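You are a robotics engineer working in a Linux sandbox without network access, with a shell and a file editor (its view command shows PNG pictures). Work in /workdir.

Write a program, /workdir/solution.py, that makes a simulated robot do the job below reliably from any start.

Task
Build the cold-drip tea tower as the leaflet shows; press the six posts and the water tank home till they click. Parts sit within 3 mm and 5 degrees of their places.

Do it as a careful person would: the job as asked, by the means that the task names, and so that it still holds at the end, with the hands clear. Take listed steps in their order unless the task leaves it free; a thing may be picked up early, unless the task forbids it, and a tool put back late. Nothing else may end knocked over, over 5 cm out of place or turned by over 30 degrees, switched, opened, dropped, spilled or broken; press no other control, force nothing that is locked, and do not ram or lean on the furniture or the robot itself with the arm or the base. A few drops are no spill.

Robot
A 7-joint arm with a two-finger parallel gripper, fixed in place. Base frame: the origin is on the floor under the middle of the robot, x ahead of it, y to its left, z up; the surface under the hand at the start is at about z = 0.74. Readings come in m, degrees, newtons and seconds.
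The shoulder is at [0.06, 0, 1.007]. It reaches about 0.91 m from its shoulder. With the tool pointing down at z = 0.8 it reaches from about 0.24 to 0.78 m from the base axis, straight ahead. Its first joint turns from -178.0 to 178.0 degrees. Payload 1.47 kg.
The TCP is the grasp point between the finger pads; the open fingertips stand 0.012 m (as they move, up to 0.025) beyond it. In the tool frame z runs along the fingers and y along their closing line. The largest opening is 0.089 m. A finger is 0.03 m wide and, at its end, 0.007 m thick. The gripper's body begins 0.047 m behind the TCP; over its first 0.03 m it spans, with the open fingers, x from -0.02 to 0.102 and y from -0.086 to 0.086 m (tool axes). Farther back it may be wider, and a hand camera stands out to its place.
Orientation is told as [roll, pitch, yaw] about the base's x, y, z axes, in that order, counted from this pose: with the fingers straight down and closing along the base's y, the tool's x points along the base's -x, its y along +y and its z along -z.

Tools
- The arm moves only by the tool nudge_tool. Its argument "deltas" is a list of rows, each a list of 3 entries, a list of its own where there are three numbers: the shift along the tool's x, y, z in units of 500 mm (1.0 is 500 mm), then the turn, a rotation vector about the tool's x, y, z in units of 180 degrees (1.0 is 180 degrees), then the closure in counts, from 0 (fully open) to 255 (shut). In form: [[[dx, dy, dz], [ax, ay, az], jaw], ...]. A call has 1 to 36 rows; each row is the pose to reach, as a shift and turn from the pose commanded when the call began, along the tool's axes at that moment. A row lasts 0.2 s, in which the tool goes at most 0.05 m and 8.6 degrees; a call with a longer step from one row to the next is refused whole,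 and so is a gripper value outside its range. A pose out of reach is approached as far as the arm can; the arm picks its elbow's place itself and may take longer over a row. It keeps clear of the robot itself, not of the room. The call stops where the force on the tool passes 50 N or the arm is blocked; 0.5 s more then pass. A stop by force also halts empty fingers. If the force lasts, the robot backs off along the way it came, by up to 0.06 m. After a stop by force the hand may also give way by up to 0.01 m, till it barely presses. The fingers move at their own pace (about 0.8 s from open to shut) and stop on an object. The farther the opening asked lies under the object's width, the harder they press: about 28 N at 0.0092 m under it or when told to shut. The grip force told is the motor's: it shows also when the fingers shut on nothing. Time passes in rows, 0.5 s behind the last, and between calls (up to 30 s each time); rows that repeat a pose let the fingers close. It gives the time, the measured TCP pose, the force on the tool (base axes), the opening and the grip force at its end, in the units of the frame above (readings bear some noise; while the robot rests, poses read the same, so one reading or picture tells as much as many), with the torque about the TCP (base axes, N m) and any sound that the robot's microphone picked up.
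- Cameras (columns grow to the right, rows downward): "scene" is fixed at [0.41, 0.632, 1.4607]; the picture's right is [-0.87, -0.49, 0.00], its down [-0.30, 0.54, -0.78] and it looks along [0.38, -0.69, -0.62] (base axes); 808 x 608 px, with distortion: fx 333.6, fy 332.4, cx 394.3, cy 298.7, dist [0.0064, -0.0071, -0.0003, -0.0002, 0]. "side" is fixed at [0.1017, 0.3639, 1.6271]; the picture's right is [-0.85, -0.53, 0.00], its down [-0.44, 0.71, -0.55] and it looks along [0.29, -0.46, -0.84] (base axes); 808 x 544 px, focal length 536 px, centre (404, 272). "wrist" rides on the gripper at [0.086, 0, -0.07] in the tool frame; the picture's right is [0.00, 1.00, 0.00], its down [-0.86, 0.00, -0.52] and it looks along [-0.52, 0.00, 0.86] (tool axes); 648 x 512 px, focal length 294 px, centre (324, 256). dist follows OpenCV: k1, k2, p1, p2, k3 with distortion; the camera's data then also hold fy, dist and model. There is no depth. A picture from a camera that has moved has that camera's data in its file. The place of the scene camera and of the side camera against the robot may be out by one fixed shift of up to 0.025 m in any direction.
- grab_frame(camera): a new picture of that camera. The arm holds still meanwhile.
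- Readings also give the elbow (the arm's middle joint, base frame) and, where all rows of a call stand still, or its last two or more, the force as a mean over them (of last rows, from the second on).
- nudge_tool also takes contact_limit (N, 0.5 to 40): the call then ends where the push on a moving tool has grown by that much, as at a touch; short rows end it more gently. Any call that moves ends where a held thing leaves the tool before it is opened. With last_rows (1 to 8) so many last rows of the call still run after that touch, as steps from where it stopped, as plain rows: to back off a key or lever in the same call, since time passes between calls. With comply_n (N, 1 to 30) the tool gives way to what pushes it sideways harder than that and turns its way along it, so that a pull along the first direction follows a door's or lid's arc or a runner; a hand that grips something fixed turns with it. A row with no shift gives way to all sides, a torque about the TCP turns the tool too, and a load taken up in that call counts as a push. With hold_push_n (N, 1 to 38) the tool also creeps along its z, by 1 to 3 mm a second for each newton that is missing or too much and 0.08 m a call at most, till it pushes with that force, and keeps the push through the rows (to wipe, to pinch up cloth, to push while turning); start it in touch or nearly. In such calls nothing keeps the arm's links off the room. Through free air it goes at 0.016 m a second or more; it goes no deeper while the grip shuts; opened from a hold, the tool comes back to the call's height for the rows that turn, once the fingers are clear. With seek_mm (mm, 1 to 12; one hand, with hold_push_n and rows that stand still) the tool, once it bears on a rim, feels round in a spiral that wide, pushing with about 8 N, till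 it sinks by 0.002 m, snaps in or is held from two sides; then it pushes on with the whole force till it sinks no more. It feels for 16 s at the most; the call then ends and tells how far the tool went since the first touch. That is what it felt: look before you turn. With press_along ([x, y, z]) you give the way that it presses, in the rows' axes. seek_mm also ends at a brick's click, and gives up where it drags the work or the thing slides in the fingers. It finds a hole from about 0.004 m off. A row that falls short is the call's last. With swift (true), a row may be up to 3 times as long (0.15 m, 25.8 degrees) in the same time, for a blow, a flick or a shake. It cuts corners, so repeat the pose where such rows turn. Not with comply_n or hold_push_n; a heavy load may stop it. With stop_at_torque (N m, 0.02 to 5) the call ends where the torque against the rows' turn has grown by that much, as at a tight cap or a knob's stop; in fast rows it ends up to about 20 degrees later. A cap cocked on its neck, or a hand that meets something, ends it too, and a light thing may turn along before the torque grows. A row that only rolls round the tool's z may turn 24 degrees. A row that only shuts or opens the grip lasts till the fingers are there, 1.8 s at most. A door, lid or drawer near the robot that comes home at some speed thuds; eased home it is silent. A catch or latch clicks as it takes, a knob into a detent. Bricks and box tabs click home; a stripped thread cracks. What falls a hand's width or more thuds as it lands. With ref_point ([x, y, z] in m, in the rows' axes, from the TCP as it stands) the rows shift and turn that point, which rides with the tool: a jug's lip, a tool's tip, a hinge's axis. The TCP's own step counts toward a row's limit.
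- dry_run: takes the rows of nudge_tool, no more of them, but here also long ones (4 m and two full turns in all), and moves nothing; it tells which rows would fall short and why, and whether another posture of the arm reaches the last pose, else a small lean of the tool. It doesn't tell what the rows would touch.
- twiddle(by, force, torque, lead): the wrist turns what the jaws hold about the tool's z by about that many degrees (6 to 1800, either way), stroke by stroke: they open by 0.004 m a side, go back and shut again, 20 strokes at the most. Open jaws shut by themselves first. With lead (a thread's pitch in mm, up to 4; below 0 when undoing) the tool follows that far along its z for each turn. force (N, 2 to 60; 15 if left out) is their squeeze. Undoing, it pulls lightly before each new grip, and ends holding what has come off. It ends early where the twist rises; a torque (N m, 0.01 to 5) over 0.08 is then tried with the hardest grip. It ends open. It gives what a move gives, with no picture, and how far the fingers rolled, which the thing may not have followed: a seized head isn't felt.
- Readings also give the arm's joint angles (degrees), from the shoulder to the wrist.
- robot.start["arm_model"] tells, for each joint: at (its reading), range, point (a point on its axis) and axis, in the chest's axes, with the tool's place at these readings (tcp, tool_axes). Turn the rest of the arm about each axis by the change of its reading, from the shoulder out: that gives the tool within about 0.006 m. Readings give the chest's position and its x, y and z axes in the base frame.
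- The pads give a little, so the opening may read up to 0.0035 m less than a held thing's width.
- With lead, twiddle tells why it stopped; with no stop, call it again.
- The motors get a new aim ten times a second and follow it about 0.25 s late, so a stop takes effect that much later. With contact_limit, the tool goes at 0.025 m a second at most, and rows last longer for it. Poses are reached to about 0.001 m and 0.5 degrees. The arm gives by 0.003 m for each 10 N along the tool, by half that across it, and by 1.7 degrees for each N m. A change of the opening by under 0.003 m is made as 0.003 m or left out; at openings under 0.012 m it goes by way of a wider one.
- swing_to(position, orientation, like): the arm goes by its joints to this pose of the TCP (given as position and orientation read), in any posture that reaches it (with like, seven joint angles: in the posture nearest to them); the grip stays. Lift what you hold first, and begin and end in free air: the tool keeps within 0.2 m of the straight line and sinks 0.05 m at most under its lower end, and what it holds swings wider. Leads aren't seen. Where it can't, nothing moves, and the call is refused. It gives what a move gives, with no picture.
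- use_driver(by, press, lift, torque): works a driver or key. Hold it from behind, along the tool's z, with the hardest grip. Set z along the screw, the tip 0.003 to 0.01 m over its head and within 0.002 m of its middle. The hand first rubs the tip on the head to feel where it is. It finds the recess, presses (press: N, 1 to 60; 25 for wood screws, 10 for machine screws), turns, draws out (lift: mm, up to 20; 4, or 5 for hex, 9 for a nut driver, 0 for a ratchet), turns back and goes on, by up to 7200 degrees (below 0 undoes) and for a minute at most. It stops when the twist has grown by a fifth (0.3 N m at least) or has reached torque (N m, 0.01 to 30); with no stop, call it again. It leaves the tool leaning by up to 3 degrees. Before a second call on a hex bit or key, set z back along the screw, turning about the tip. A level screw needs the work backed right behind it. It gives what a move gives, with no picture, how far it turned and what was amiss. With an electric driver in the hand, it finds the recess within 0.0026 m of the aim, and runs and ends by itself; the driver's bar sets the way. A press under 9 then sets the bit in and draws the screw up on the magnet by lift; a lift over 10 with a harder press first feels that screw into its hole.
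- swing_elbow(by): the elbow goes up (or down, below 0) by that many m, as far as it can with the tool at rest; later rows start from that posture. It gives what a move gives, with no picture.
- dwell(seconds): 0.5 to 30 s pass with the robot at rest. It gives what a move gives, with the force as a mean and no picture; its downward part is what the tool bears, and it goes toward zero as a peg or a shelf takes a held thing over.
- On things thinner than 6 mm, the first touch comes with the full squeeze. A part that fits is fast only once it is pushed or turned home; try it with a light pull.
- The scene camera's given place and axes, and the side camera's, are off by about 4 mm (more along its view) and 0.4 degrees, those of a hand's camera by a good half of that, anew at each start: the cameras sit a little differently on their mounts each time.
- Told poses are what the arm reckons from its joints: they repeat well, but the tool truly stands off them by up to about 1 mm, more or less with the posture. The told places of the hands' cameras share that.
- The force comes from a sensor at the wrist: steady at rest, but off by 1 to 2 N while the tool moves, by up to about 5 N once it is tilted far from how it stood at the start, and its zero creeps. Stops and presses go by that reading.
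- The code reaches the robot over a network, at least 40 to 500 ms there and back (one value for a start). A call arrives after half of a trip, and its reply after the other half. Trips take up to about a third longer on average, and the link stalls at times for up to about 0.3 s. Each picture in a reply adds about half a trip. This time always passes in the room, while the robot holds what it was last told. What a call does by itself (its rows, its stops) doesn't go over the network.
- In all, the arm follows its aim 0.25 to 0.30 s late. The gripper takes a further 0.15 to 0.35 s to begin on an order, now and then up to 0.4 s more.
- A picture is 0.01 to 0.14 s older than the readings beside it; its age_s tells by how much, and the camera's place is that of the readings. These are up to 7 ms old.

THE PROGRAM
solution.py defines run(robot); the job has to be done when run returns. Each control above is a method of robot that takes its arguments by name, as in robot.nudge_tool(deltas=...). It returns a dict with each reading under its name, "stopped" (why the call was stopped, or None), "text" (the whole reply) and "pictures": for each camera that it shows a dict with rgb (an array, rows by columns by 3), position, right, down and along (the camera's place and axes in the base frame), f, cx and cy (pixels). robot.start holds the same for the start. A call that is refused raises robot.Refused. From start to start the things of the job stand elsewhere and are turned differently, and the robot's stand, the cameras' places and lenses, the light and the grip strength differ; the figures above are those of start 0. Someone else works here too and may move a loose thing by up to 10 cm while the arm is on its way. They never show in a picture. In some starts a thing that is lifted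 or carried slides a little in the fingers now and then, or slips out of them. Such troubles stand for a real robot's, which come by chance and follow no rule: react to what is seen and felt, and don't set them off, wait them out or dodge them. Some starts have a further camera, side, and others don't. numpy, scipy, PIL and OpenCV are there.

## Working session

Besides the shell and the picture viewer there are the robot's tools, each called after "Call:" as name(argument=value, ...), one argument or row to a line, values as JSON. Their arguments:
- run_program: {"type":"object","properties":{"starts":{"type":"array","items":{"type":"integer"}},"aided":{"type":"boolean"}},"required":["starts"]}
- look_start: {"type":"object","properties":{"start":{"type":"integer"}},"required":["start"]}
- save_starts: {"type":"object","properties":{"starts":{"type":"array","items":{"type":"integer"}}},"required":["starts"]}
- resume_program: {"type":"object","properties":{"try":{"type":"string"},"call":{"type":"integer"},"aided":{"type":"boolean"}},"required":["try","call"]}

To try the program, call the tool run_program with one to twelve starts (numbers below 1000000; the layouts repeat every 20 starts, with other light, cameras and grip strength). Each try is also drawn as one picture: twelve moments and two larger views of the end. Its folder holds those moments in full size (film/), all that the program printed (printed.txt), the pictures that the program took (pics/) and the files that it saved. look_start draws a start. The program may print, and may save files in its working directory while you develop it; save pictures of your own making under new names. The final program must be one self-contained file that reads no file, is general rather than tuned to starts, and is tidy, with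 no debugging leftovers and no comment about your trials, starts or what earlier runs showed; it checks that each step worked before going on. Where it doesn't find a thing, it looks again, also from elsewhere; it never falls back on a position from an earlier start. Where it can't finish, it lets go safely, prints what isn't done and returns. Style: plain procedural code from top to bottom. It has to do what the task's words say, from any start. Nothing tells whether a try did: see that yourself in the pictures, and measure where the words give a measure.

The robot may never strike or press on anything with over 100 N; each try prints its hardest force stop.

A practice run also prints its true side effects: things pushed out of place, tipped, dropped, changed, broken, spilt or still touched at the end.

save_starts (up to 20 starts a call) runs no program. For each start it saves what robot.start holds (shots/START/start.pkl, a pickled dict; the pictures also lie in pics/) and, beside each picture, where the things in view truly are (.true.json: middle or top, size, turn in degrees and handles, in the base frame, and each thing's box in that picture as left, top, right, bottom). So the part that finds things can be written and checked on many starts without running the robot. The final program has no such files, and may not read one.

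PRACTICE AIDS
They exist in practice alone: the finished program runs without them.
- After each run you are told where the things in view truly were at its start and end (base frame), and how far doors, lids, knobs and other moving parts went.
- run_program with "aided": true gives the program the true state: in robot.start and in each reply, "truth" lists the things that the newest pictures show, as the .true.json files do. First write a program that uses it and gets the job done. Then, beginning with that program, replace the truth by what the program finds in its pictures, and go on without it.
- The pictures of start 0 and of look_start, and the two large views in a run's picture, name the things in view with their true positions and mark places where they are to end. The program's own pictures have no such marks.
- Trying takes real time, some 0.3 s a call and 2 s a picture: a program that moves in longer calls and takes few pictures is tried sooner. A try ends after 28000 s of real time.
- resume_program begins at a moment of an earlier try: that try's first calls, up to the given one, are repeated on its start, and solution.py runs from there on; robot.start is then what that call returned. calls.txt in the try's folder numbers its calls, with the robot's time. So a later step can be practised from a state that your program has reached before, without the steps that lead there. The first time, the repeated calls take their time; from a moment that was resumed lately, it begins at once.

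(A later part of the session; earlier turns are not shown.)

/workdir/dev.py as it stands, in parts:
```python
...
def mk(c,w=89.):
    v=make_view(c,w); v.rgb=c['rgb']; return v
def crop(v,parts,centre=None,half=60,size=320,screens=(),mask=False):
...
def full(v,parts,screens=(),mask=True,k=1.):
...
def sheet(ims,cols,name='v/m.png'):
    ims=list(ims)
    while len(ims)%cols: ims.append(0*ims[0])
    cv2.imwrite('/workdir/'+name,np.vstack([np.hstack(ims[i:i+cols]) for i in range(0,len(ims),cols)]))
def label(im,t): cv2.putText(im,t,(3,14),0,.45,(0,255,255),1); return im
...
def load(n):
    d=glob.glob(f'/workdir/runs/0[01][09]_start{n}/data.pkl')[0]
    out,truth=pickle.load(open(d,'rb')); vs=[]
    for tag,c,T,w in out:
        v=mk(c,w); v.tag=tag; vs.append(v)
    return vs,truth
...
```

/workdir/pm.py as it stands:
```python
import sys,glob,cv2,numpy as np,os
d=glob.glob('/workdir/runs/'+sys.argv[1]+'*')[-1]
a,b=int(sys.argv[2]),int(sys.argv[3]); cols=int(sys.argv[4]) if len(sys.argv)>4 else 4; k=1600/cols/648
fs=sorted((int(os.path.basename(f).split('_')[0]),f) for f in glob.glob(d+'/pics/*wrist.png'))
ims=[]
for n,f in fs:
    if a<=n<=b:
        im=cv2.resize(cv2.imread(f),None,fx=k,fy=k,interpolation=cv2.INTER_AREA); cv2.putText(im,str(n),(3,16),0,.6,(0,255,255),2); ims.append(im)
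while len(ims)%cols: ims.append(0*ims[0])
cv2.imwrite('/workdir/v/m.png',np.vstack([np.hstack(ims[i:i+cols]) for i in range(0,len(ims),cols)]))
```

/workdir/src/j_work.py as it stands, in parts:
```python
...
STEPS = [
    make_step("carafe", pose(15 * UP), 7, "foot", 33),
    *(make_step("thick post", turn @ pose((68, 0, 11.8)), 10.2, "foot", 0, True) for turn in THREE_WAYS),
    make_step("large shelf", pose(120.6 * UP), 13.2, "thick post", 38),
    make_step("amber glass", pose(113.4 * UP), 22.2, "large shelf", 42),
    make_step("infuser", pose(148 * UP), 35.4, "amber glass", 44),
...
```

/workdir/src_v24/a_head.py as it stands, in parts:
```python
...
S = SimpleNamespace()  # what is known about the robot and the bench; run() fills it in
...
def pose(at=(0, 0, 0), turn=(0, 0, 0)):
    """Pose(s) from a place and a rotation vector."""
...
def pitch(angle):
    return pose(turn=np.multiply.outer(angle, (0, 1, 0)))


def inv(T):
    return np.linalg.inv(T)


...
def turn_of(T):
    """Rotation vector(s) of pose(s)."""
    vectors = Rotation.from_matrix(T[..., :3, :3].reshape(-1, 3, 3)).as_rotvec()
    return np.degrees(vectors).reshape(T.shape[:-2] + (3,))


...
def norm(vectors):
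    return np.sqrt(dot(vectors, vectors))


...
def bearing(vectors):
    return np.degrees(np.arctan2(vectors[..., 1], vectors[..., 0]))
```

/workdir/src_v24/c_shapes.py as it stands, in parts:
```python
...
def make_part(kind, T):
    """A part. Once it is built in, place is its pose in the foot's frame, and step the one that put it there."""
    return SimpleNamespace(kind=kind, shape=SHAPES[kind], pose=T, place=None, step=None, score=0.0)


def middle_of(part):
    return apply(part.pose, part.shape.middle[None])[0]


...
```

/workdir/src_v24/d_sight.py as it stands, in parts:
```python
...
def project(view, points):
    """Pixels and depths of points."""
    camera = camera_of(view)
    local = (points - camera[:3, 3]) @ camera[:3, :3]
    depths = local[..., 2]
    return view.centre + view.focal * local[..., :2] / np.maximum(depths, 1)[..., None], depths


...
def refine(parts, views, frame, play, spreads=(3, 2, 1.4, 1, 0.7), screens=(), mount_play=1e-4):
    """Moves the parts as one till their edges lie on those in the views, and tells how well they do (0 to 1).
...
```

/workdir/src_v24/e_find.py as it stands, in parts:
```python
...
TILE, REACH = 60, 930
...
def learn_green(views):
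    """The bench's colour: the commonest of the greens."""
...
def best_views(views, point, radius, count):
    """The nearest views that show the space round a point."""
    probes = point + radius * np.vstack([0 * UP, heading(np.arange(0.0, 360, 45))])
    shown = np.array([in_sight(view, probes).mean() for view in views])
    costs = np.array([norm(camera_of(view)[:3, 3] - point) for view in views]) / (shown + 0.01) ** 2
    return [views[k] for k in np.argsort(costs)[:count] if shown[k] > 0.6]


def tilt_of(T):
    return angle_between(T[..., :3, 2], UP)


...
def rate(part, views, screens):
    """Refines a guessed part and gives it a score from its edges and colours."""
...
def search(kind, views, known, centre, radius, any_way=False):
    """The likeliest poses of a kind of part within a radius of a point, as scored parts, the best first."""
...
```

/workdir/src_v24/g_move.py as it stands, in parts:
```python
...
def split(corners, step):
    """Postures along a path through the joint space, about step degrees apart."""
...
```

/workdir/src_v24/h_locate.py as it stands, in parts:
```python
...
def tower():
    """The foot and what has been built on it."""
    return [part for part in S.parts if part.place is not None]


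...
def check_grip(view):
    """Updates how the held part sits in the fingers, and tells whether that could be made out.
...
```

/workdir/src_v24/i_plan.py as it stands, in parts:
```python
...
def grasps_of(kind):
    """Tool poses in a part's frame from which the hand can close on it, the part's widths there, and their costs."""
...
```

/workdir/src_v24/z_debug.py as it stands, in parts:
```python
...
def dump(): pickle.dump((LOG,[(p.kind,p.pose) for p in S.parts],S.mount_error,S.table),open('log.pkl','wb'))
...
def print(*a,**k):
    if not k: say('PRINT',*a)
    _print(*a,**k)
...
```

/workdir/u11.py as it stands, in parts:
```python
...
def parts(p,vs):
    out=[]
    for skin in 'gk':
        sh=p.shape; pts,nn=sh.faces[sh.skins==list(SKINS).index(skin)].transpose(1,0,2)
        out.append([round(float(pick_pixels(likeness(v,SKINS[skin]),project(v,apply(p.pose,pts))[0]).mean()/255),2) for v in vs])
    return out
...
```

View /workdir/v/m.png

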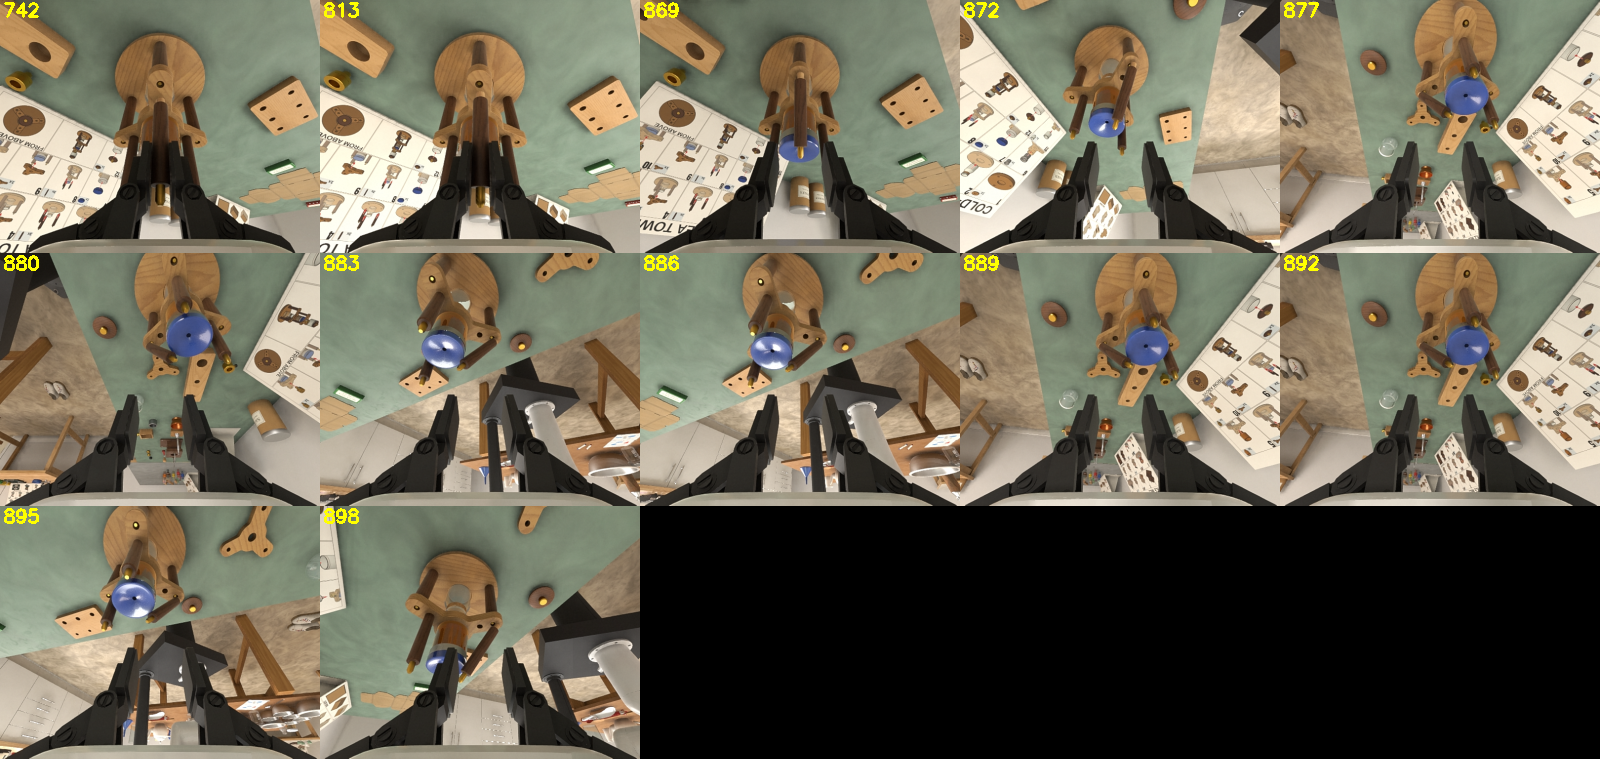

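```bash
cd /workdir; cat >> dev.py <<'E'
def pic(run,n,w=89.):
    d=glob.glob('/workdir/runs/'+run+'*')[-1]
    c=json.load(open(f'{d}/pics/{n:03d}_wrist.json')); c['rgb']=cv2.imread(f'{d}/pics/{n:03d}_wrist.png')[...,::-1].copy()
    v=mk(c,w); v.n=n; return v
def pics(run):
    d=glob.glob('/workdir/runs/'+run+'*')[-1]
    return sorted(int(os.path.basename(f).split('_')[0]) for f in glob.glob(d+'/pics/*wrist.png'))
E
export OMP_NUM_THREADS=1 OPENBLAS_NUM_THREADS=1; cat > u38.py <<'E'
from dev import *
ims=[]
for n in (566,572,614,621,669,674,742,813,869):
    v=pic('026_start1018',n,15)
    im=v.rgb[...,::-1][60:460,174:474]; ims.append(label(cv2.resize(im,None,fx=1.1,fy=1.1,interpolation=cv2.INTER_CUBIC),str(n)))
    print(n,v.tool[:3,3],180-tilt_of(v.tool),bearing(v.tool[:3,0]))
sheet(ims,5)
E
python u38.py
```

```text
566 [452.42 439.42 995.94] 0.1823641039559334 29.016292851254565
572 [452.26 439.47 972.83] 0.13363483184431857 29.024016545993184
614 [371.49 442.78 994.95] 14.941940077051015 149.17658582940976
621 [371.4  442.57 971.12] 15.321234414991125 149.5945319626346
669 [410.85 369.38 994.84] 15.051094457357038 -91.16615347426692
674 [411.36 369.25 971.9 ] 14.741597565668144 -90.84604445533095
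742 [411.81 369.3  971.76] 15.057972988462552 -90.80154939989751
813 [411.44 369.39 970.86] 15.288482524711924 -90.67345661535943
869 [ 410.37  356.95 1008.76] 15.115975616938101 -90.5714784019013
```

View /workdir/v/m.png

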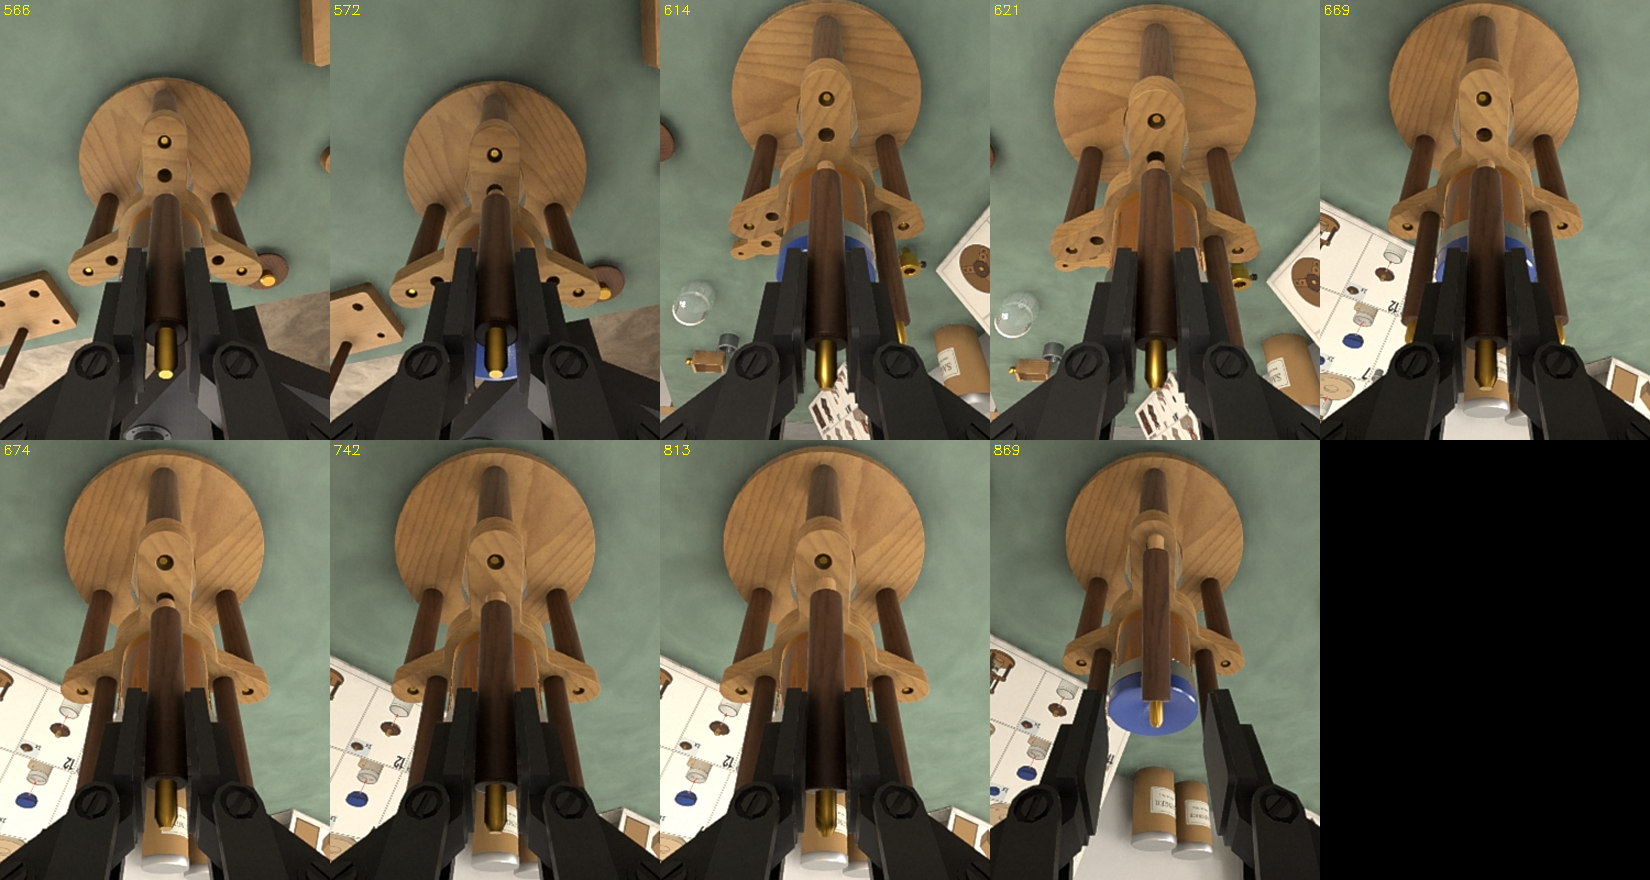

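```bash
cd /workdir; cat >> dev.py <<'E'
def restore(run):
    """green, mount error, table and foot from the first pictures of a run"""
    f=f'/workdir/v/restore_{run}.pkl'; ns=[n for n in pics(run) if n]
    S.mount_error=np.eye(4); S.table=740.; S.parts=[]; S.held=None
    if not os.path.exists(f):
        vs=[pic(run,n,14) for n in ns[:23]]; learn_green(vs[:17])
        foot=search('foot',vs[:17],[],S.shoulder,REACH)[0]
        near=[v for v in vs[17:] if norm(project(v,middle_of(foot))[0]-v.centre)<120]
        views=near+best_views(vs[:17],middle_of(foot),foot.shape.radius,6)
        for sp in ((6,4,3,2),(2,1.4,1,.7,.7)): fit=refine([foot],views,foot.pose,(8,8,8,.01,.01,5),sp,mount_play=np.repeat([3,.5],3))
        pickle.dump((S.green,S.mount_error,foot.pose),open(f,'wb'))
    S.green,S.mount_error,T=pickle.load(open(f,'rb')); S.table=T[2,3]
    S.parts=[make_part('foot',T)]; S.parts[0].place=np.eye(4); return [pic(run,n,14) for n in ns[:17]]
def build(steps):
    for k in steps:
        st=STEPS[k]; p=make_part(st.kind,S.parts[0].pose@st.place); p.place,p.step=st.place,st; S.parts.append(p)
def six(T): return np.r_[T[:3,3],turn_of(T)]
E
export OMP_NUM_THREADS=1 OPENBLAS_NUM_THREADS=1; cat > u39.py <<'E'
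from dev import *
run='026_start1018'; restore(run); print(six(S.parts[0].pose),six(S.mount_error))
build(range(8))
for k in (8,9,10): print(k,(S.parts[0].pose@STEPS[k].place)[:3,3])
build([8,9]) 
ims=[]
for n in (614,621,669,674,742,813):
    v=pic(run,n,15); S.width=15
    part=make_part('thin post',np.eye(4)); S.held=part
    # nominal grasp
    gs,ws,cs=grasps_of('thin post')
    g=[g for g,w in zip(gs,ws) if w==15 and abs(180-tilt_of(g)-15)<1 and abs(g[0,3])<8 and g[2,3]>80]
    g=min(g,key=lambda g:tilt_of(v.tool@inv(g)))
    out=[]
    for sw in (0,1):
        S.grip=inv(g); S.origin=pitch(90*sw); ok=check_grip(v)
        fit=refine([make_part('thin post',part.pose)],[v],part.pose,np.full(6,.01),(1,),tower())
        print(n,sw,ok,'%.2f'%fit,six(inv(v.tool@inv(g))@part.pose))
        if sw: ims.append(label(crop(v,[part],half=55,size=500,screens=tower()),str(n)))
sheet(ims,3)
E
python u39.py
```

```text
[413.18 418.21 740.72  -0.    -0.01  29.07] [-0.51  0.28 -0.14 -0.06 -0.02  0.05]
8 [453.37 440.56 865.73]
9 [373.71 441.86 865.72]
10 [412.42 372.22 865.72]
614 0 True 0.67 [-0.03 -0.05  0.02  0.08  0.02  0.  ]
614 1 True 0.67 [-0.12 -0.05  0.02  0.08  0.1   0.  ]
621 0 True 0.69 [ 0.01 -0.07 -0.19  0.07  0.    0.  ]
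621 1 True 0.69 [-0.02 -0.06 -0.13  0.07  0.03  0.  ]
669 0 True 0.65 [-0.07 -0.14 -0.6   0.01  0.04  0.  ]
669 1 True 0.66 [-0.45 -0.14 -0.53  0.01  0.22  0.  ]
674 0 True 0.63 [-0.14 -0.06 -0.59  0.03  0.06  0.  ]
674 1 True 0.66 [-0.87 -0.06 -0.48  0.04  0.45 -0.  ]
742 0 True 0.60 [-0.03 -0.07  0.45  0.09  0.02  0.  ]
742 1 True 0.65 [-2.29 -0.09  0.2   0.09  1.92 -0.  ]
813 0 True 0.46 [-0.03 -0.12 -0.24  0.06  0.01  0.  ]
813 1 True 0.70 [-16.96  -0.01   2.37   0.03  16.09  -0.  ]
```

View /workdir/v/m.png

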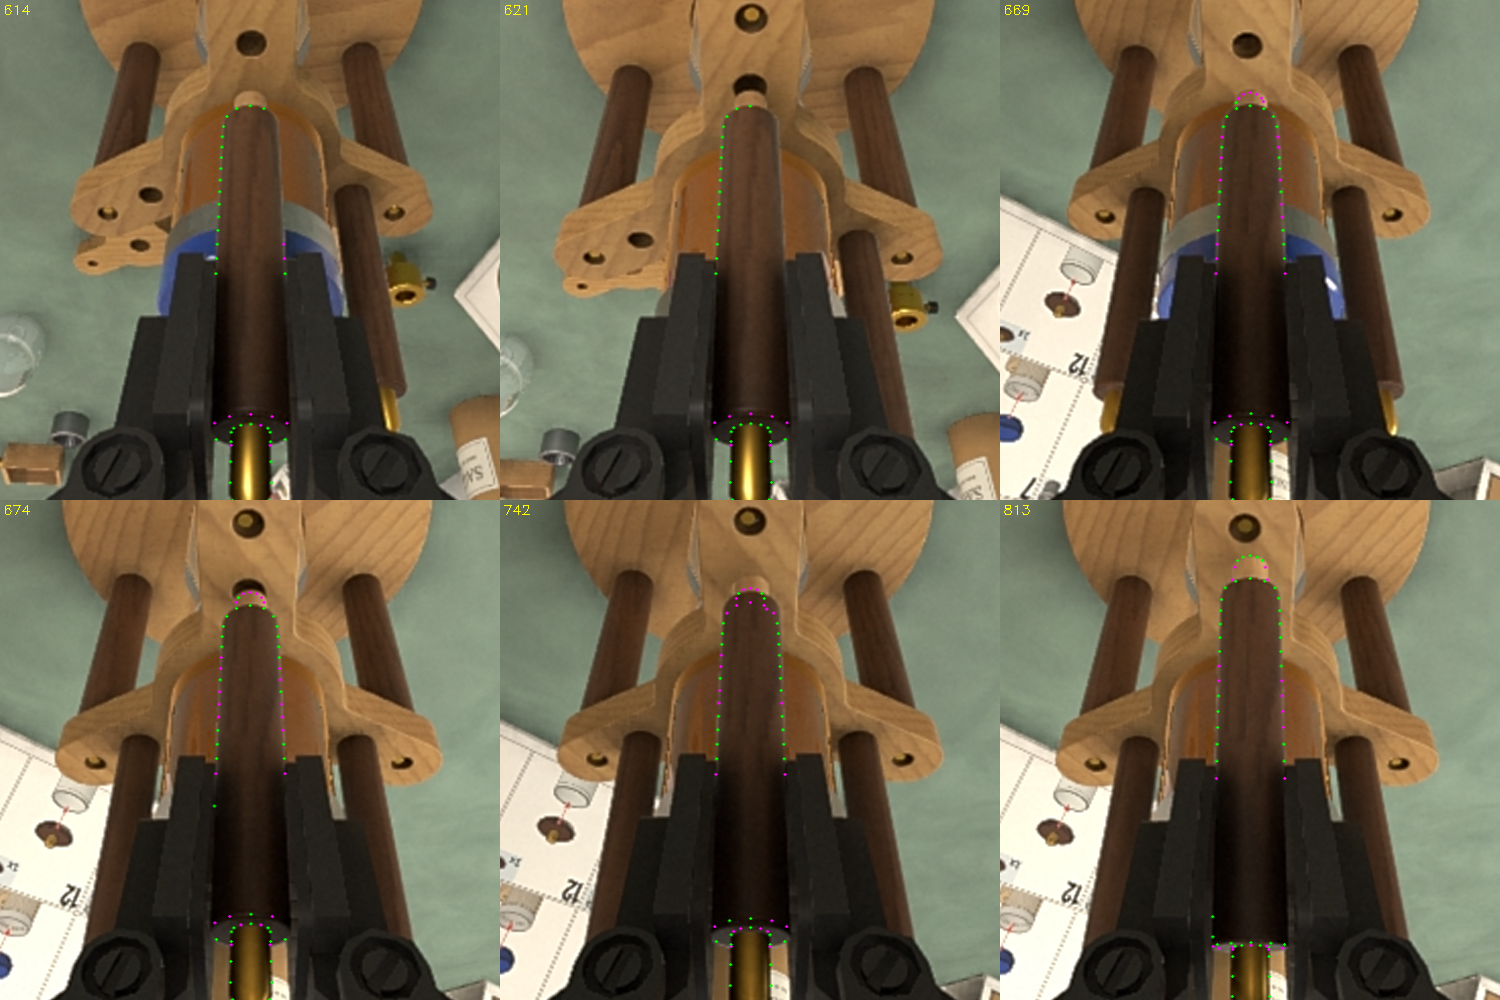

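```bash
cd /workdir; python - <<'E'
L=[l.split() for l in open('runs/026_start1018/calls.txt') if l[0].isdigit()]
g=[i for i,l in enumerate(L) if l[3]=='grab_frame']
import glob,os
ns=sorted(int(os.path.basename(f).split('_')[0]) for f in glob.glob('runs/026_start1018/pics/*wrist.png'))[1:]
m=dict(zip(ns,g))
for a,b in ((572,587),(621,639),(674,742),(742,813),(813,869)):
    print(a,b,'calls',L[m[a]][0],L[m[b]][0],' '.join('%.1f'%(float(L[i][1])-float(L[i-1][1])) for i in range(m[a]+1,m[b]+1)))
print({n:L[m[n]][0] for n in (642,645,649,669,674)})
E
grep -h -A14 "thin post cost" runs/023_start137/log.txt | cut -c1-200 | sed -n 1,50p
```

```text
572 587 calls 528 543 1.5 0.9 1.0 0.9 1.3 1.1 1.8 1.9 1.9 2.0 1.9 1.5 1.7 1.2 0.2
621 639 calls 576 593 1.5 0.9 1.0 0.9 1.3 1.3 1.4 0.9 1.5 1.4 2.0 1.9 1.9 1.7 1.7 1.3 0.2
674 742 calls 627 694 1.6 1.3 1.4 1.5 1.9 1.2 0.9 0.9 1.0 0.9 1.3 1.1 1.4 1.9 1.1 1.0 0.9 1.0 0.9 1.6 1.3 1.6 2.0 1.1 0.9 1.0 0.9 1.0 1.3 1.1 1.4 2.0 1.1 0.9 1.0 0.9 0.9 1.5 1.3 1.5 1.9 1.2 0.9 0.9 0.9 0.9 1.5 1.1 1.6 1.9 1.1 0.9 1.0 0.9 0.9 1.3 1.1 1.6 1.9 1.1 1.9 0.9 1.0 0.9 0.9 1.2 0.3
742 813 calls 694 764 1.7 0.9 0.9 0.9 1.4 1.1 1.5 1.9 1.2 0.9 0.9 1.0 0.9 1.3 1.1 1.7 1.9 1.1 1.0 0.9 0.9 0.9 1.6 1.1 1.6 1.9 1.1 0.9 1.0 0.9 0.9 1.3 1.2 1.4 1.9 1.2 1.1 0.9 1.0 0.9 1.3 1.1 1.5 1.9 1.1 1.0 0.9 0.9 0.9 1.4 1.1 1.5 1.9 1.1 0.9 0.9 1.0 0.9 1.3 1.3 1.5 1.9 1.2 1.7 0.9 1.0 0.9 0.9 1.2 0.3
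813 869 calls 764 819 1.6 0.9 0.9 1.0 1.3 1.2 1.5 2.0 1.1 0.9 0.9 0.9 0.9 1.6 1.1 1.6 1.9 1.2 0.9 0.9 0.9 1.0 1.3 1.4 1.7 2.0 1.3 0.9 0.9 1.0 0.9 1.3 1.1 1.5 1.3 1.6 1.9 1.3 0.9 1.0 0.9 0.9 1.5 1.1 1.6 1.1 1.8 1.9 1.9 1.9 1.9 1.7 1.8 1.2 0.2
{642: '596', 645: '599', 649: '603', 669: '622', 674: '627'}
1035 plan thin post cost 3.1 tilt 15 open 37 [ 73.  24.  -0. 107. -16.  57. -53.] 
1046 inspect thin post 0.58->0.58 moved 0.4 tilt 0 [261. 481. 800.] [83, 84] ERR [0.6 1.1 0.4] tilt 0/0
1051 plan thin post cost 3.1 tilt 15 open 37 [ 73.  24.  -0. 107. -16.  57. -53.] 
1061   approach [20  6  0] False off [-0.1  0.5 -0. ] 0.2 F [1.2, 0.1, -0.3]
1068  took: v85 fit 0.81/0.83 shift [ 0.4 -0.4  0. ] w 14.8
1075   swung [ 59.  13. -15.  96. -10.  79. -57.] [ 46.  13.  -0.  96. -13.  80. -55.]
1078  grip v86 fits [6.7 6.7 6.8 6.3 6.3] change [0.1 0.1 0.3] [-0.  0.  0.] ERR [ 0.8 -0.2 -0.2] tilt 0/0
1078  tower v86 True fits 0.70 0.78 change [-0.  -0.5] -0.03 ERR [ 0.9  0.1 -0. ] tilt 0/0
1080   approach [17.6] False off [ 0.   0.1 17.5] 0.2 F [1.1, 0.3, -0.3]
1088  grip v87 fits [6.7 6.7 6.7 5.5 5.7] change [ 0.1  0.  -0. ] [-0.  0.  0.] ERR [ 0.6 -0.1 -0.1] tilt 0/0
1088  tower v87 True fits 0.71 0.76 change [ 0.1 -0.1] 0.00 ERR [ 0.9 -0.  -0. ] tilt 0/0
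1099   approach [11.6  8.6  4.3] False off [-1.1  0.1  3.6] 0.3 F [1.2, -0.3, -0.7]
1108    #547 nudge_tool stop: stopped in row 4: the force on the tool changed by as much as was asked; the commanded pose now lies on the ro | heard None F [0.3, -0.4, 0.3] w 0.0148 at [451. 329. 954.
1108   approach [ 3.3 -2.  -7. ] True off [0.6 0.5 0.5] 0.2 F [0.3, -0.4, 0.3]
1112   push 13.0 {} moved [ 0.3  0.3 -0.4] F [-2.5, -2.5, 12.7] 
1117    #549 nudge_tool stop: None | heard snap F [-5.1, -4.4, 19.2] w 0.0151 at [451. 330. 952.] [ 45.  15.   1. 100. -13.  74. -53.]
1117   push 20 {} moved [-0.2  0.7 -1.3] F [-5.1, -4.4, 19.2] 
--
1131 plan thin post cost 3.0 tilt 15 open 37 [ 62.  18.  -1. 117. -18.  51. -61.] 
1141 inspect thin post 0.56->0.63 moved 0.4 tilt 0 [336. 409. 800.] [89, 90] ERR [0.  0.1 0.6] tilt 0/0
1146 plan thin post cost 3.0 tilt 15 open 37 [ 62.  18.  -1. 117. -18.  51. -61.] 
1156   approach [20  6  0] False off [ 0.6 -0.  -0.6] 0.6 F [0.8, 0.0, 0.0]
1165  took: v91 fit 0.73/0.80 shift [ 0.1 -0.4 -0. ] w 14.8
1184  grip v92 fits [7.1 7.1 7.8 7.9 5.4] change [0.1 0.  0.5] [-0.  0.  0.] ERR [0.3 1.4 0.9] tilt 0/0
1185  tower v92 True fits 0.74 0.84 change [-0.   0.6] -0.03 ERR [ 1.1  1.  -0. ] tilt 0/0
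1187   approach [17.6] False off [-0.7 -0.2 17.3] 0.3 F [0.8, 0.7, -0.2]
1192  grip v93 fits [7.5 7.5 7.8 6.7 7. ] change [ 0.  -0.1  0. ] [ 0.  0. -0.] ERR [0.9 0.5 0.6] tilt 0/0
1193  tower v93 True fits 0.75 0.79 change [ 0.1 -0.5] -0.00 ERR [ 1.2  0.5 -0. ] tilt 0/0
1202   approach [11.6  8.6  4.3] False off [-0.1 -0.2  4.1] 0.2 F [0.7, 1.0, -0.2]
1209    #595 nudge_tool stop: stopped in row 4: the force on the tool changed by as much as was asked; the commanded pose now lies on the ro | heard None F [0.3, 0.4, 0.4] w 0.0148 at [427. 248. 954.]
1209   approach [ 3.3 -2.  -7. ] True off [0.2 0.  0.7] 0.3 F [0.3, 0.4, 0.4]
1214   push 13.0 {} moved [ 1.6  1.2 -0.5] F [-1.3, -0.3, 12.3] 
1219    #597 nudge_tool stop: None | heard snap F [-7.2, -5.1, 21.4] w 0.0148 at [428. 249. 952.] [ 34. -14.  -1. 139.   4.  39. 166.]
1219   push 20 {} moved [-0.5 -0.4 -1.2] F [-7.2, -5.1, 21.4] 
1224   push 2 {} moved [-0.8 -0.3  0.1] F [2.0, 0.1, 2.2] 
--
1245 plan thin post cost 3.3 tilt 15 open 37 [ 62.  27.   0. 101.   0.  67.   1.] 
1255   approach [20  6  0] False off [0.1 0.3 0.4] 0.1 F [0.7, -0.3, -1.0]
1260  took: v97 fit 0.81/0.82 shift [-0.3 -0.7 -0. ] w 14.8
1266   carried, off [ 3. -0. -5.  0.  2. -0. -1.]
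1271   swung [ 35.  23. -14.  61.  16. 108.  41.] [ 26.  22.   0.  62.  10. 106.  44.]
1276  grip v98 fits [6.9 6.9 7.3 6.4 6.7] change [-0.1  0.3 -0.1] [-0.1 -0.   0. ] ERR [0.5 0.1 0.1] tilt 0/0
1276  tower v98 True fits 0.71 0.79 change [-0.2  0. ] 0.14 ERR [ 0.9  0.8 -0. ] tilt 0/0
1279   approach [17.6] False off [-0.1 -0.7 17.4] 0.1 F [-0.2, 0.0, -0.7]
1285  grip v99 fits [6.9 6.9 7.3 6.8 6.8] change [-0.1  0.1  0. ] [-0.1 -0.   0. ] ERR [-0.2  0.6  0.7] tilt 0/0
1285  tower v99 True fits 0.73 0.81 change [-0.1 -0.1] -0.01 ERR [ 0.8  0.7 -0. ] tilt 0/0
1297   approach [11.6  8.6  4.3] False off [ 0.2 -0.6  3.1] 0.3 F [-0.6, -1.7, -0.3]
1304    #644 nudge_tool stop: stopped in row 4: the force on the tool changed by as much as was asked; the commanded pose now lies on the ro | heard None F [-0.3, -0.7, -0.6] w 0.0148 at [509. 268. 95
1304   approach [ 3.3 -2.  -7. ] True off [-0.3  0.2  0.6] 0.2 F [-0.3, -0.7, -0.6]
1308   push 13.0 {} moved [ 1.5 -0.6 -0.4] F [-3.0, -3.5, 12.0] 
```

```bash
cd /workdir; python - <<'E'
import glob,re
# number of approaches between the last 'tower' line and the seat line for posts
from collections import Counter
C=Counter()
for f in sorted(glob.glob('runs/0[12]*/log.txt')):
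    if f<'runs/017': continue
    kind=None;n=0;rows=[]
    for l in open(f):
        m=re.search(r'== (.*) \(call',l)
        if m or 'seat' in l:
            if kind and 'post' in kind and n: C[kind,n]+=1; 
            if kind and 'post' in kind and n>2: print(f,kind,n,l[:5])
            n=0
            if m: kind=m.group(1)
        if kind and 'post' in kind and re.search(r'approach \[ ?11\.[26]',l): n+=1
print(sorted(C.items()))
E
```

```text
runs/021_start116/log.txt thick post 3  664 
runs/022_start121/log.txt thin post 3 1281 
runs/023_start138/log.txt thin post 8 1213 
runs/023_start139/log.txt thick post 3  694 
runs/023_start142/log.txt thin post 3 1318 
runs/024_start149/log.txt thick post 3  680 
[(('thick post', 1), 110), (('thick post', 2), 2), (('thick post', 3), 3), (('thin post', 1), 101), (('thin post', 2), 2), (('thin post', 3), 2), (('thin post', 8), 1)]
```

```bash
cd /workdir; awk '$1>=1085 && $1<=1215' runs/023_start138/log.txt | cut -c1-190 | sed 's/nudge_tool stop: stopped in row/row/; s/: the force on the tool changed by as much as was asked; the commanded pose now lies on the ro//'; for a in "022_start121 1230 1282" "023_start142 1265 1319"; do set -- $a; echo $1; awk -v a=$2 -v b=$3 '$1>=a && $1<=b' runs/$1/log.txt | cut -c1-190 | sed 's/nudge_tool stop: stopped in row/row/; s/: the force on the tool changed by as much as was asked; the commanded pose now lies on the ro//'; done
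```

```text
1092    #559 row 4 | heard None F [0.4, 0.1, 0.0] w 0.0148 at [453. 
1092   approach [11.6  8.6  4.3] True off [ 0.1 -0.3  9.2] 0.5 F [0.4, 0.1, 0.0]
1096   push 10 {} moved [ 1.1  0.8 -0.2] F [0.4, -0.4, 9.7] 
1109    #568 row 4 | heard None F [0.5, 0.3, 0.3] w 0.0148 at [455. 
1109   approach [11.6  8.6  4.3] True off [ 0.1 -0.4  8.7] 0.3 F [0.5, 0.3, 0.3]
1113   push 10 {} moved [ 1.6  0.4 -0.1] F [0.7, -0.6, 10.0] 
1126    #577 row 4 | heard None F [0.4, 0.0, 0.5] w 0.0148 at [455. 
1126   approach [11.6  8.6  4.3] True off [0.4 0.  9.1] 0.3 F [0.4, 0.0, 0.5]
1130   push 10 {} moved [ 0.9  0.9 -0.2] F [0.5, -0.2, 9.6] 
1143    #586 row 4 | heard None F [0.2, 0.5, 0.4] w 0.0148 at [453. 
1143   approach [11.6  8.6  4.3] True off [-0.   0.1  9.1] 0.3 F [0.2, 0.5, 0.4]
1146   push 10 {} moved [ 0.7  0.9 -0.1] F [-0.2, -0.7, 10.0] 
1159    #595 row 4 | heard None F [0.0, 0.3, 0.5] w 0.0148 at [456. 
1159   approach [11.6  8.6  4.3] True off [-0.1  0.1  8.9] 0.5 F [0.0, 0.3, 0.5]
1163   push 10 {} moved [ 1.7  0.9 -0.1] F [0.0, -0.3, 10.0] 
1169   approach [17.6] False off [-0.7 -0.4 16.2] 0.1 F [0.3, 0.1, -0.2]
1175  grip v90 fits [4.  7.3 5.8 5.2 5.3] change [-7.8  0.3  0.4] [-0.1 -6.  -0. ] ERR [-1.  -1.9 -1.4] tilt 6/7
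1175  tower v90 True fits 0.73 0.82 change [-0.2 -0.1] -0.05 ERR [ 0.4 -0.2  0.4] tilt 0/0
1184   approach [11.6  8.6  4.3] False off [-0.4 -0.1  4.1] 0.3 F [0.3, 0.4, -0.2]
1194    #614 row 4 | heard None F [-0.8, 0.1, 0.7] w 0.0148 at [454.
1194   approach [ 3.3 -2.  -7. ] True off [ 0.8  0.3 -1.6] 0.3 F [-0.8, 0.1, 0.7]
1198   push 13.0 {} moved [ 1.2  1.1 -1. ] F [-1.2, -1.3, 12.0] 
1203    #616 nudge_tool stop: None | heard snap F [-4.6, -5.0, 20.3] w 0.0148 at [454. 441. 953.] [47. 19.  2. 96. -4. 58. 22.]
1203   push 20 {} moved [-0.7 -0.2 -0.8] F [-4.6, -5.0, 20.3] 
1207   push 2 {} moved [-0.1 -0.5  0.1] F [-0.3, 1.3, 2.5] 
1213  tower v91 True fits 0.70 0.76 change [0.2 0.1] -0.03 ERR [ 0.6 -0.   0.4] tilt 0/0
1213  seat True True fits 0.64 0.65 [-0.2  0.7  0.6  0.3 -0.2 -0. ] ERR [ 1.3 -0.9  2. ] tilt 0/0
1213 == thin post (call 621)
022_start121
1238    #653 row 3 | heard None F [0.4, -0.2, 1.4] w 0.0148 at [370.
1238   approach [11.6  8.6  4.3 -2.  -7. ] True off [-0.2 -0.5 10. ] 0.4 F [0.4, -0.2, 1.4]
1243   push 10 {} moved [0.8 0.4 0. ] F [-2.4, -1.2, 9.8] 
1262    #664 row 3 | heard None F [0.3, -0.3, 1.5] w 0.0148 at [371.
1262   approach [11.6  8.6  4.3 -2.  -7. ] True off [0.1 0.2 0.3] 0.3 F [0.3, -0.3, 1.5]
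1267   push 13.0 {} moved [ 1.  -0.3 -0.3] F [-2.3, -0.4, 12.7] 
1271    #666 nudge_tool stop: None | heard snap F [-5.1, -2.0, 19.8] w 0.0148 at [371. 201. 953.] [  6. -27.  19. 146.  26.  53. 111.]
1271   push 20 {} moved [-0.2  0.3 -1.2] F [-5.1, -2.0, 19.8] 
1276   push 2 {} moved [-0.3  0.   0. ] F [0.7, 0.7, 2.8] 
1281  tower v100 True fits 0.70 0.74 change [0.2 0.2] 0.00 ERR [ 0.1 -1.7 -0.6] tilt 0/0
1281  seat True True fits 0.63 0.63 [ 0.2 -0.  -0.4  0.  -0.3  0. ] ERR [ 0.2 -0.9 -0. ] tilt 0/0
1281 == small shelf (call 671)
1282 plan small shelf cost 1.2 tilt 0 open 50 [ 15.  34.   0. 105.  -0.  41.  50.] 
023_start142
1271    #624 row 4 | heard None F [-0.2, -0.3, -0.1] w 0.0148 at [43
1271   approach [11.6  8.6  4.3] True off [ 0.5 -0.1 10.3] 0.1 F [-0.2, -0.3, -0.1]
1275   push 10 {} moved [ 1.  -0.1 -0.1] F [-2.1, 0.5, 8.4] 
1291    #633 row 4 | heard None F [-0.4, 0.0, -0.2] w 0.0148 at [435
1291   approach [11.6  8.6  4.3] True off [-0.4  0.1  8.3] 0.2 F [-0.4, 0.0, -0.2]
1296   push 10 {} moved [ 0.8 -0.2 -8. ] F [-2.0, 1.0, 8.9] 
1302   push 13.0 {} moved [-0.1 -0.4 -0.1] F [-3.0, 2.9, 13.8] 
1307    #636 nudge_tool stop: None | heard snap F [-7.5, 5.1, 19.9] w 0.0148 at [436. -75. 954.] [-29. -22.  11. 144.  22.  52. 111.]
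1307   push 20 {} moved [ 0.1  0.4 -1.3] F [-7.5, 5.1, 19.9] 
1312   push 2 {} moved [-0.7  0.2  0.1] F [-0.1, 1.4, 2.6] 
1318  tower v94 True fits 0.72 0.79 change [-0.4  0.1] 0.27 ERR [ 0.4 -0.7  0.5] tilt 0/0
1318  seat True True fits 0.64 0.63 [ 0.3  0.1 -0.1  0.  -0.   0. ] ERR [0.3 0.3 1.3] tilt 0/0
1318 == thin post (call 641)
```

```bash
cd /workdir; export OMP_NUM_THREADS=1 OPENBLAS_NUM_THREADS=1; cat > u40.py <<'E'
from dev import *
run='026_start1013'; sv=restore(run); print(six(S.parts[0].pose),six(S.mount_error))
build(range(5))
for kind,c in (('nozzle',(823,368,760)),('tank',(616,230,769)),('dish',(679,134,748)),('infuser',(766,65,763))):
    f=search(kind,sv,S.parts,np.array(c),60); S.parts+=f[:1]; print(kind,f[0].score)
others=list(S.parts)
part=make_part('amber glass',pose((743,332,S.table)))
vs=[pic(run,n,43) for n in (471,476)]
print(rate(part,vs,others),six(part.pose))
for n in (471,476,483): v=pic(run,n); print(n,v.tool[:3,3],v.tool[:3,2])
vs=[pic(run,n,74) for n in (486,490)]; before=middle_of(part)
print(rate(part,vs,others),six(part.pose),tilt_of(part.pose))
ims=[crop(v,[part],half=70,size=400) for v in vs]
for rad,aw in ((40,0),(130,0),(40,1),(130,1)):
    t=time.time(); f=search('amber glass',vs,others,before,rad,aw)
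    print(rad,aw,time.time()-t,[(round(p.score,2),middle_of(p).round(),p.pose[:3,2].round(2)) for p in f[:4]])
    ims+=[crop(v,f[:1],half=70,size=400) for v in vs]
sheet(ims,4)
E
python u40.py
```

```text
[474.1  448.76 740.28  -0.01   0.   111.04] [ 2.37 -1.18 -2.16  0.1  -0.1  -0.02]
nozzle 0.7270592688395867
tank 0.5189203965708912
dish 0.8180689776033113
infuser 0.6725473325238395
0.5781616722665852 [743.28 331.67 739.97  -0.    -0.     0.  ]
471 [719.63 338.89 915.2 ] [ 0.25 -0.07 -0.97]
476 [743.87 273.48 903.93] [ 0.    0.5  -0.87]
483 [727.24 331.82 861.33] [ 0.26 -0.   -0.97]
0.10622445850826659 [742.17 330.53 741.82  -0.     0.    -0.05] 0.004729028952945646
40 0 0.9512264728546143 [(np.float64(0.14), array([742., 332., 768.]), array([ 0.87, -0.48, -0.02])), (np.float64(0.14), array([745., 326., 774.]), array([-0.54,  0.84, -0.02])), (np.float64(0.13), array([742., 298., 772.]), array([-0.73,  0.68,  0.07])), (np.float64(0.12), array([742., 322., 768.]), array([ 0.48,  0.88, -0.04]))]
130 0 1.1261577606201172 [(np.float64(0.53), array([795., 303., 766.]), array([-0.86,  0.5 ,  0.02])), (np.float64(0.53), array([784., 309., 766.]), array([ 0.88, -0.48, -0.02])), (np.float64(0.53), array([794., 303., 766.]), array([-0.88,  0.48,  0.02])), (np.float64(0.53), array([794., 303., 766.]), array([-0.88,  0.48,  0.02]))]
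40 1 0.9731228351593018 [(np.float64(0.2), array([744., 300., 785.]), array([0.07, 0.5 , 0.86])), (np.float64(0.19), array([741., 319., 802.]), array([ 0.08, -0.23,  0.97])), (np.float64(0.18), array([739., 313., 800.]), array([-0.3 , -0.38, -0.87])), (np.float64(0.17), array([746., 316., 791.]), array([0.07, 0.25, 0.96]))]
130 1 2.056140899658203 [(np.float64(0.53), array([784., 309., 766.]), array([ 0.88, -0.48, -0.02])), (np.float64(0.53), array([794., 303., 766.]), array([-0.88,  0.48,  0.02])), (np.float64(0.53), array([784., 309., 766.]), array([ 0.88, -0.48, -0.02])), (np.float64(0.53), array([784., 309., 766.]), array([ 0.88, -0.48, -0.02]))]
```

View /workdir/v/m.png

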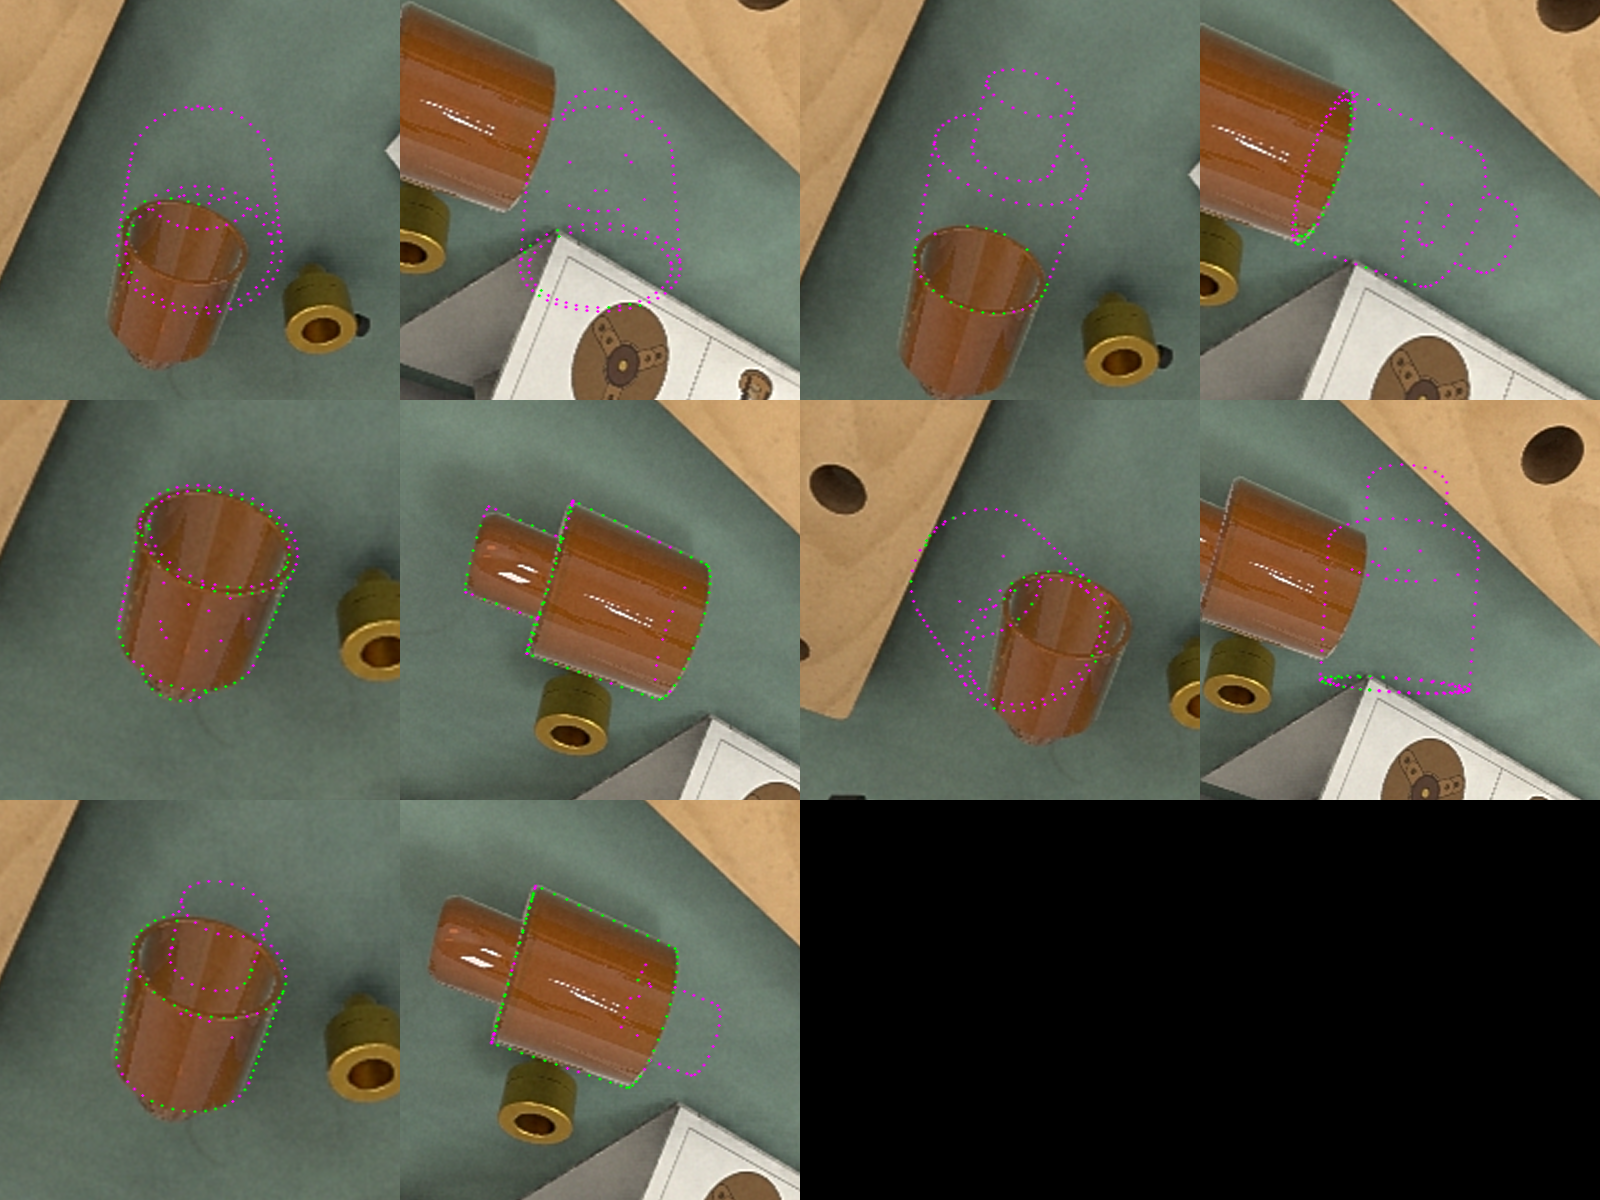

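```bash
cd /workdir; export OMP_NUM_THREADS=1 OPENBLAS_NUM_THREADS=1; python pm.py 026_start1013 668 860 8; cp v/m.png v/m1.png; python - <<'E'
from dev import *
print(pics('026_start1000')[:110]); print(pics('026_start1004'))
E
python pm.py 026_start1000 1 175 8
```

```text
[0, 6, 10, 13, 17, 21, 24, 28, 32, 35, 39, 43, 46, 50, 54, 58, 61, 65, 70, 74, 78, 83, 88, 92, 96, 99, 103, 106, 110, 113, 117, 120, 124, 127, 132, 135, 139, 145, 151, 154, 157, 161, 164, 167, 170, 173, 178, 182, 185, 188, 191, 195, 200, 203, 206, 210, 213, 217, 221, 224, 228, 231, 239, 243, 247, 254, 260, 263, 271, 274, 277, 280, 283, 286, 290, 293, 296, 299, 302, 305, 309, 314, 317, 320, 323, 328, 332, 336, 342, 347, 353, 356, 359, 362, 366, 369, 372, 375, 380, 383, 387, 390, 393, 396, 399, 402, 405, 409, 412, 415]
[0, 6, 9, 13, 16, 20, 23, 27, 30, 34, 37, 41, 44, 48, 51, 55, 58, 62, 67, 71, 76, 81, 85, 88, 92, 95, 99, 102, 106, 109, 113, 116, 120, 123, 128, 131, 135, 141, 146, 149, 152, 156, 160, 174, 182, 196, 200, 203, 207, 222, 227, 243, 247, 250, 254, 268, 275, 291, 294, 298, 302, 322, 329, 346, 350, 353, 358, 377, 384, 399, 404, 410, 415, 430, 437, 451, 456, 461, 466, 483, 490, 505, 509, 512, 516, 534, 539, 553, 557, 560, 565, 583, 590, 606, 609, 612, 616, 633, 640, 709, 778, 846, 852, 860, 865, 902, 905, 909, 913, 917, 934, 941, 956, 959, 963, 967, 986, 993, 1010, 1014, 1017, 1022, 1040, 1047, 1061, 1065, 1069, 1075, 1095, 1102, 1114, 1119, 1125, 1129, 1148, 1155, 1171, 1178, 1184, 1190, 1201, 1208, 1219]
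```

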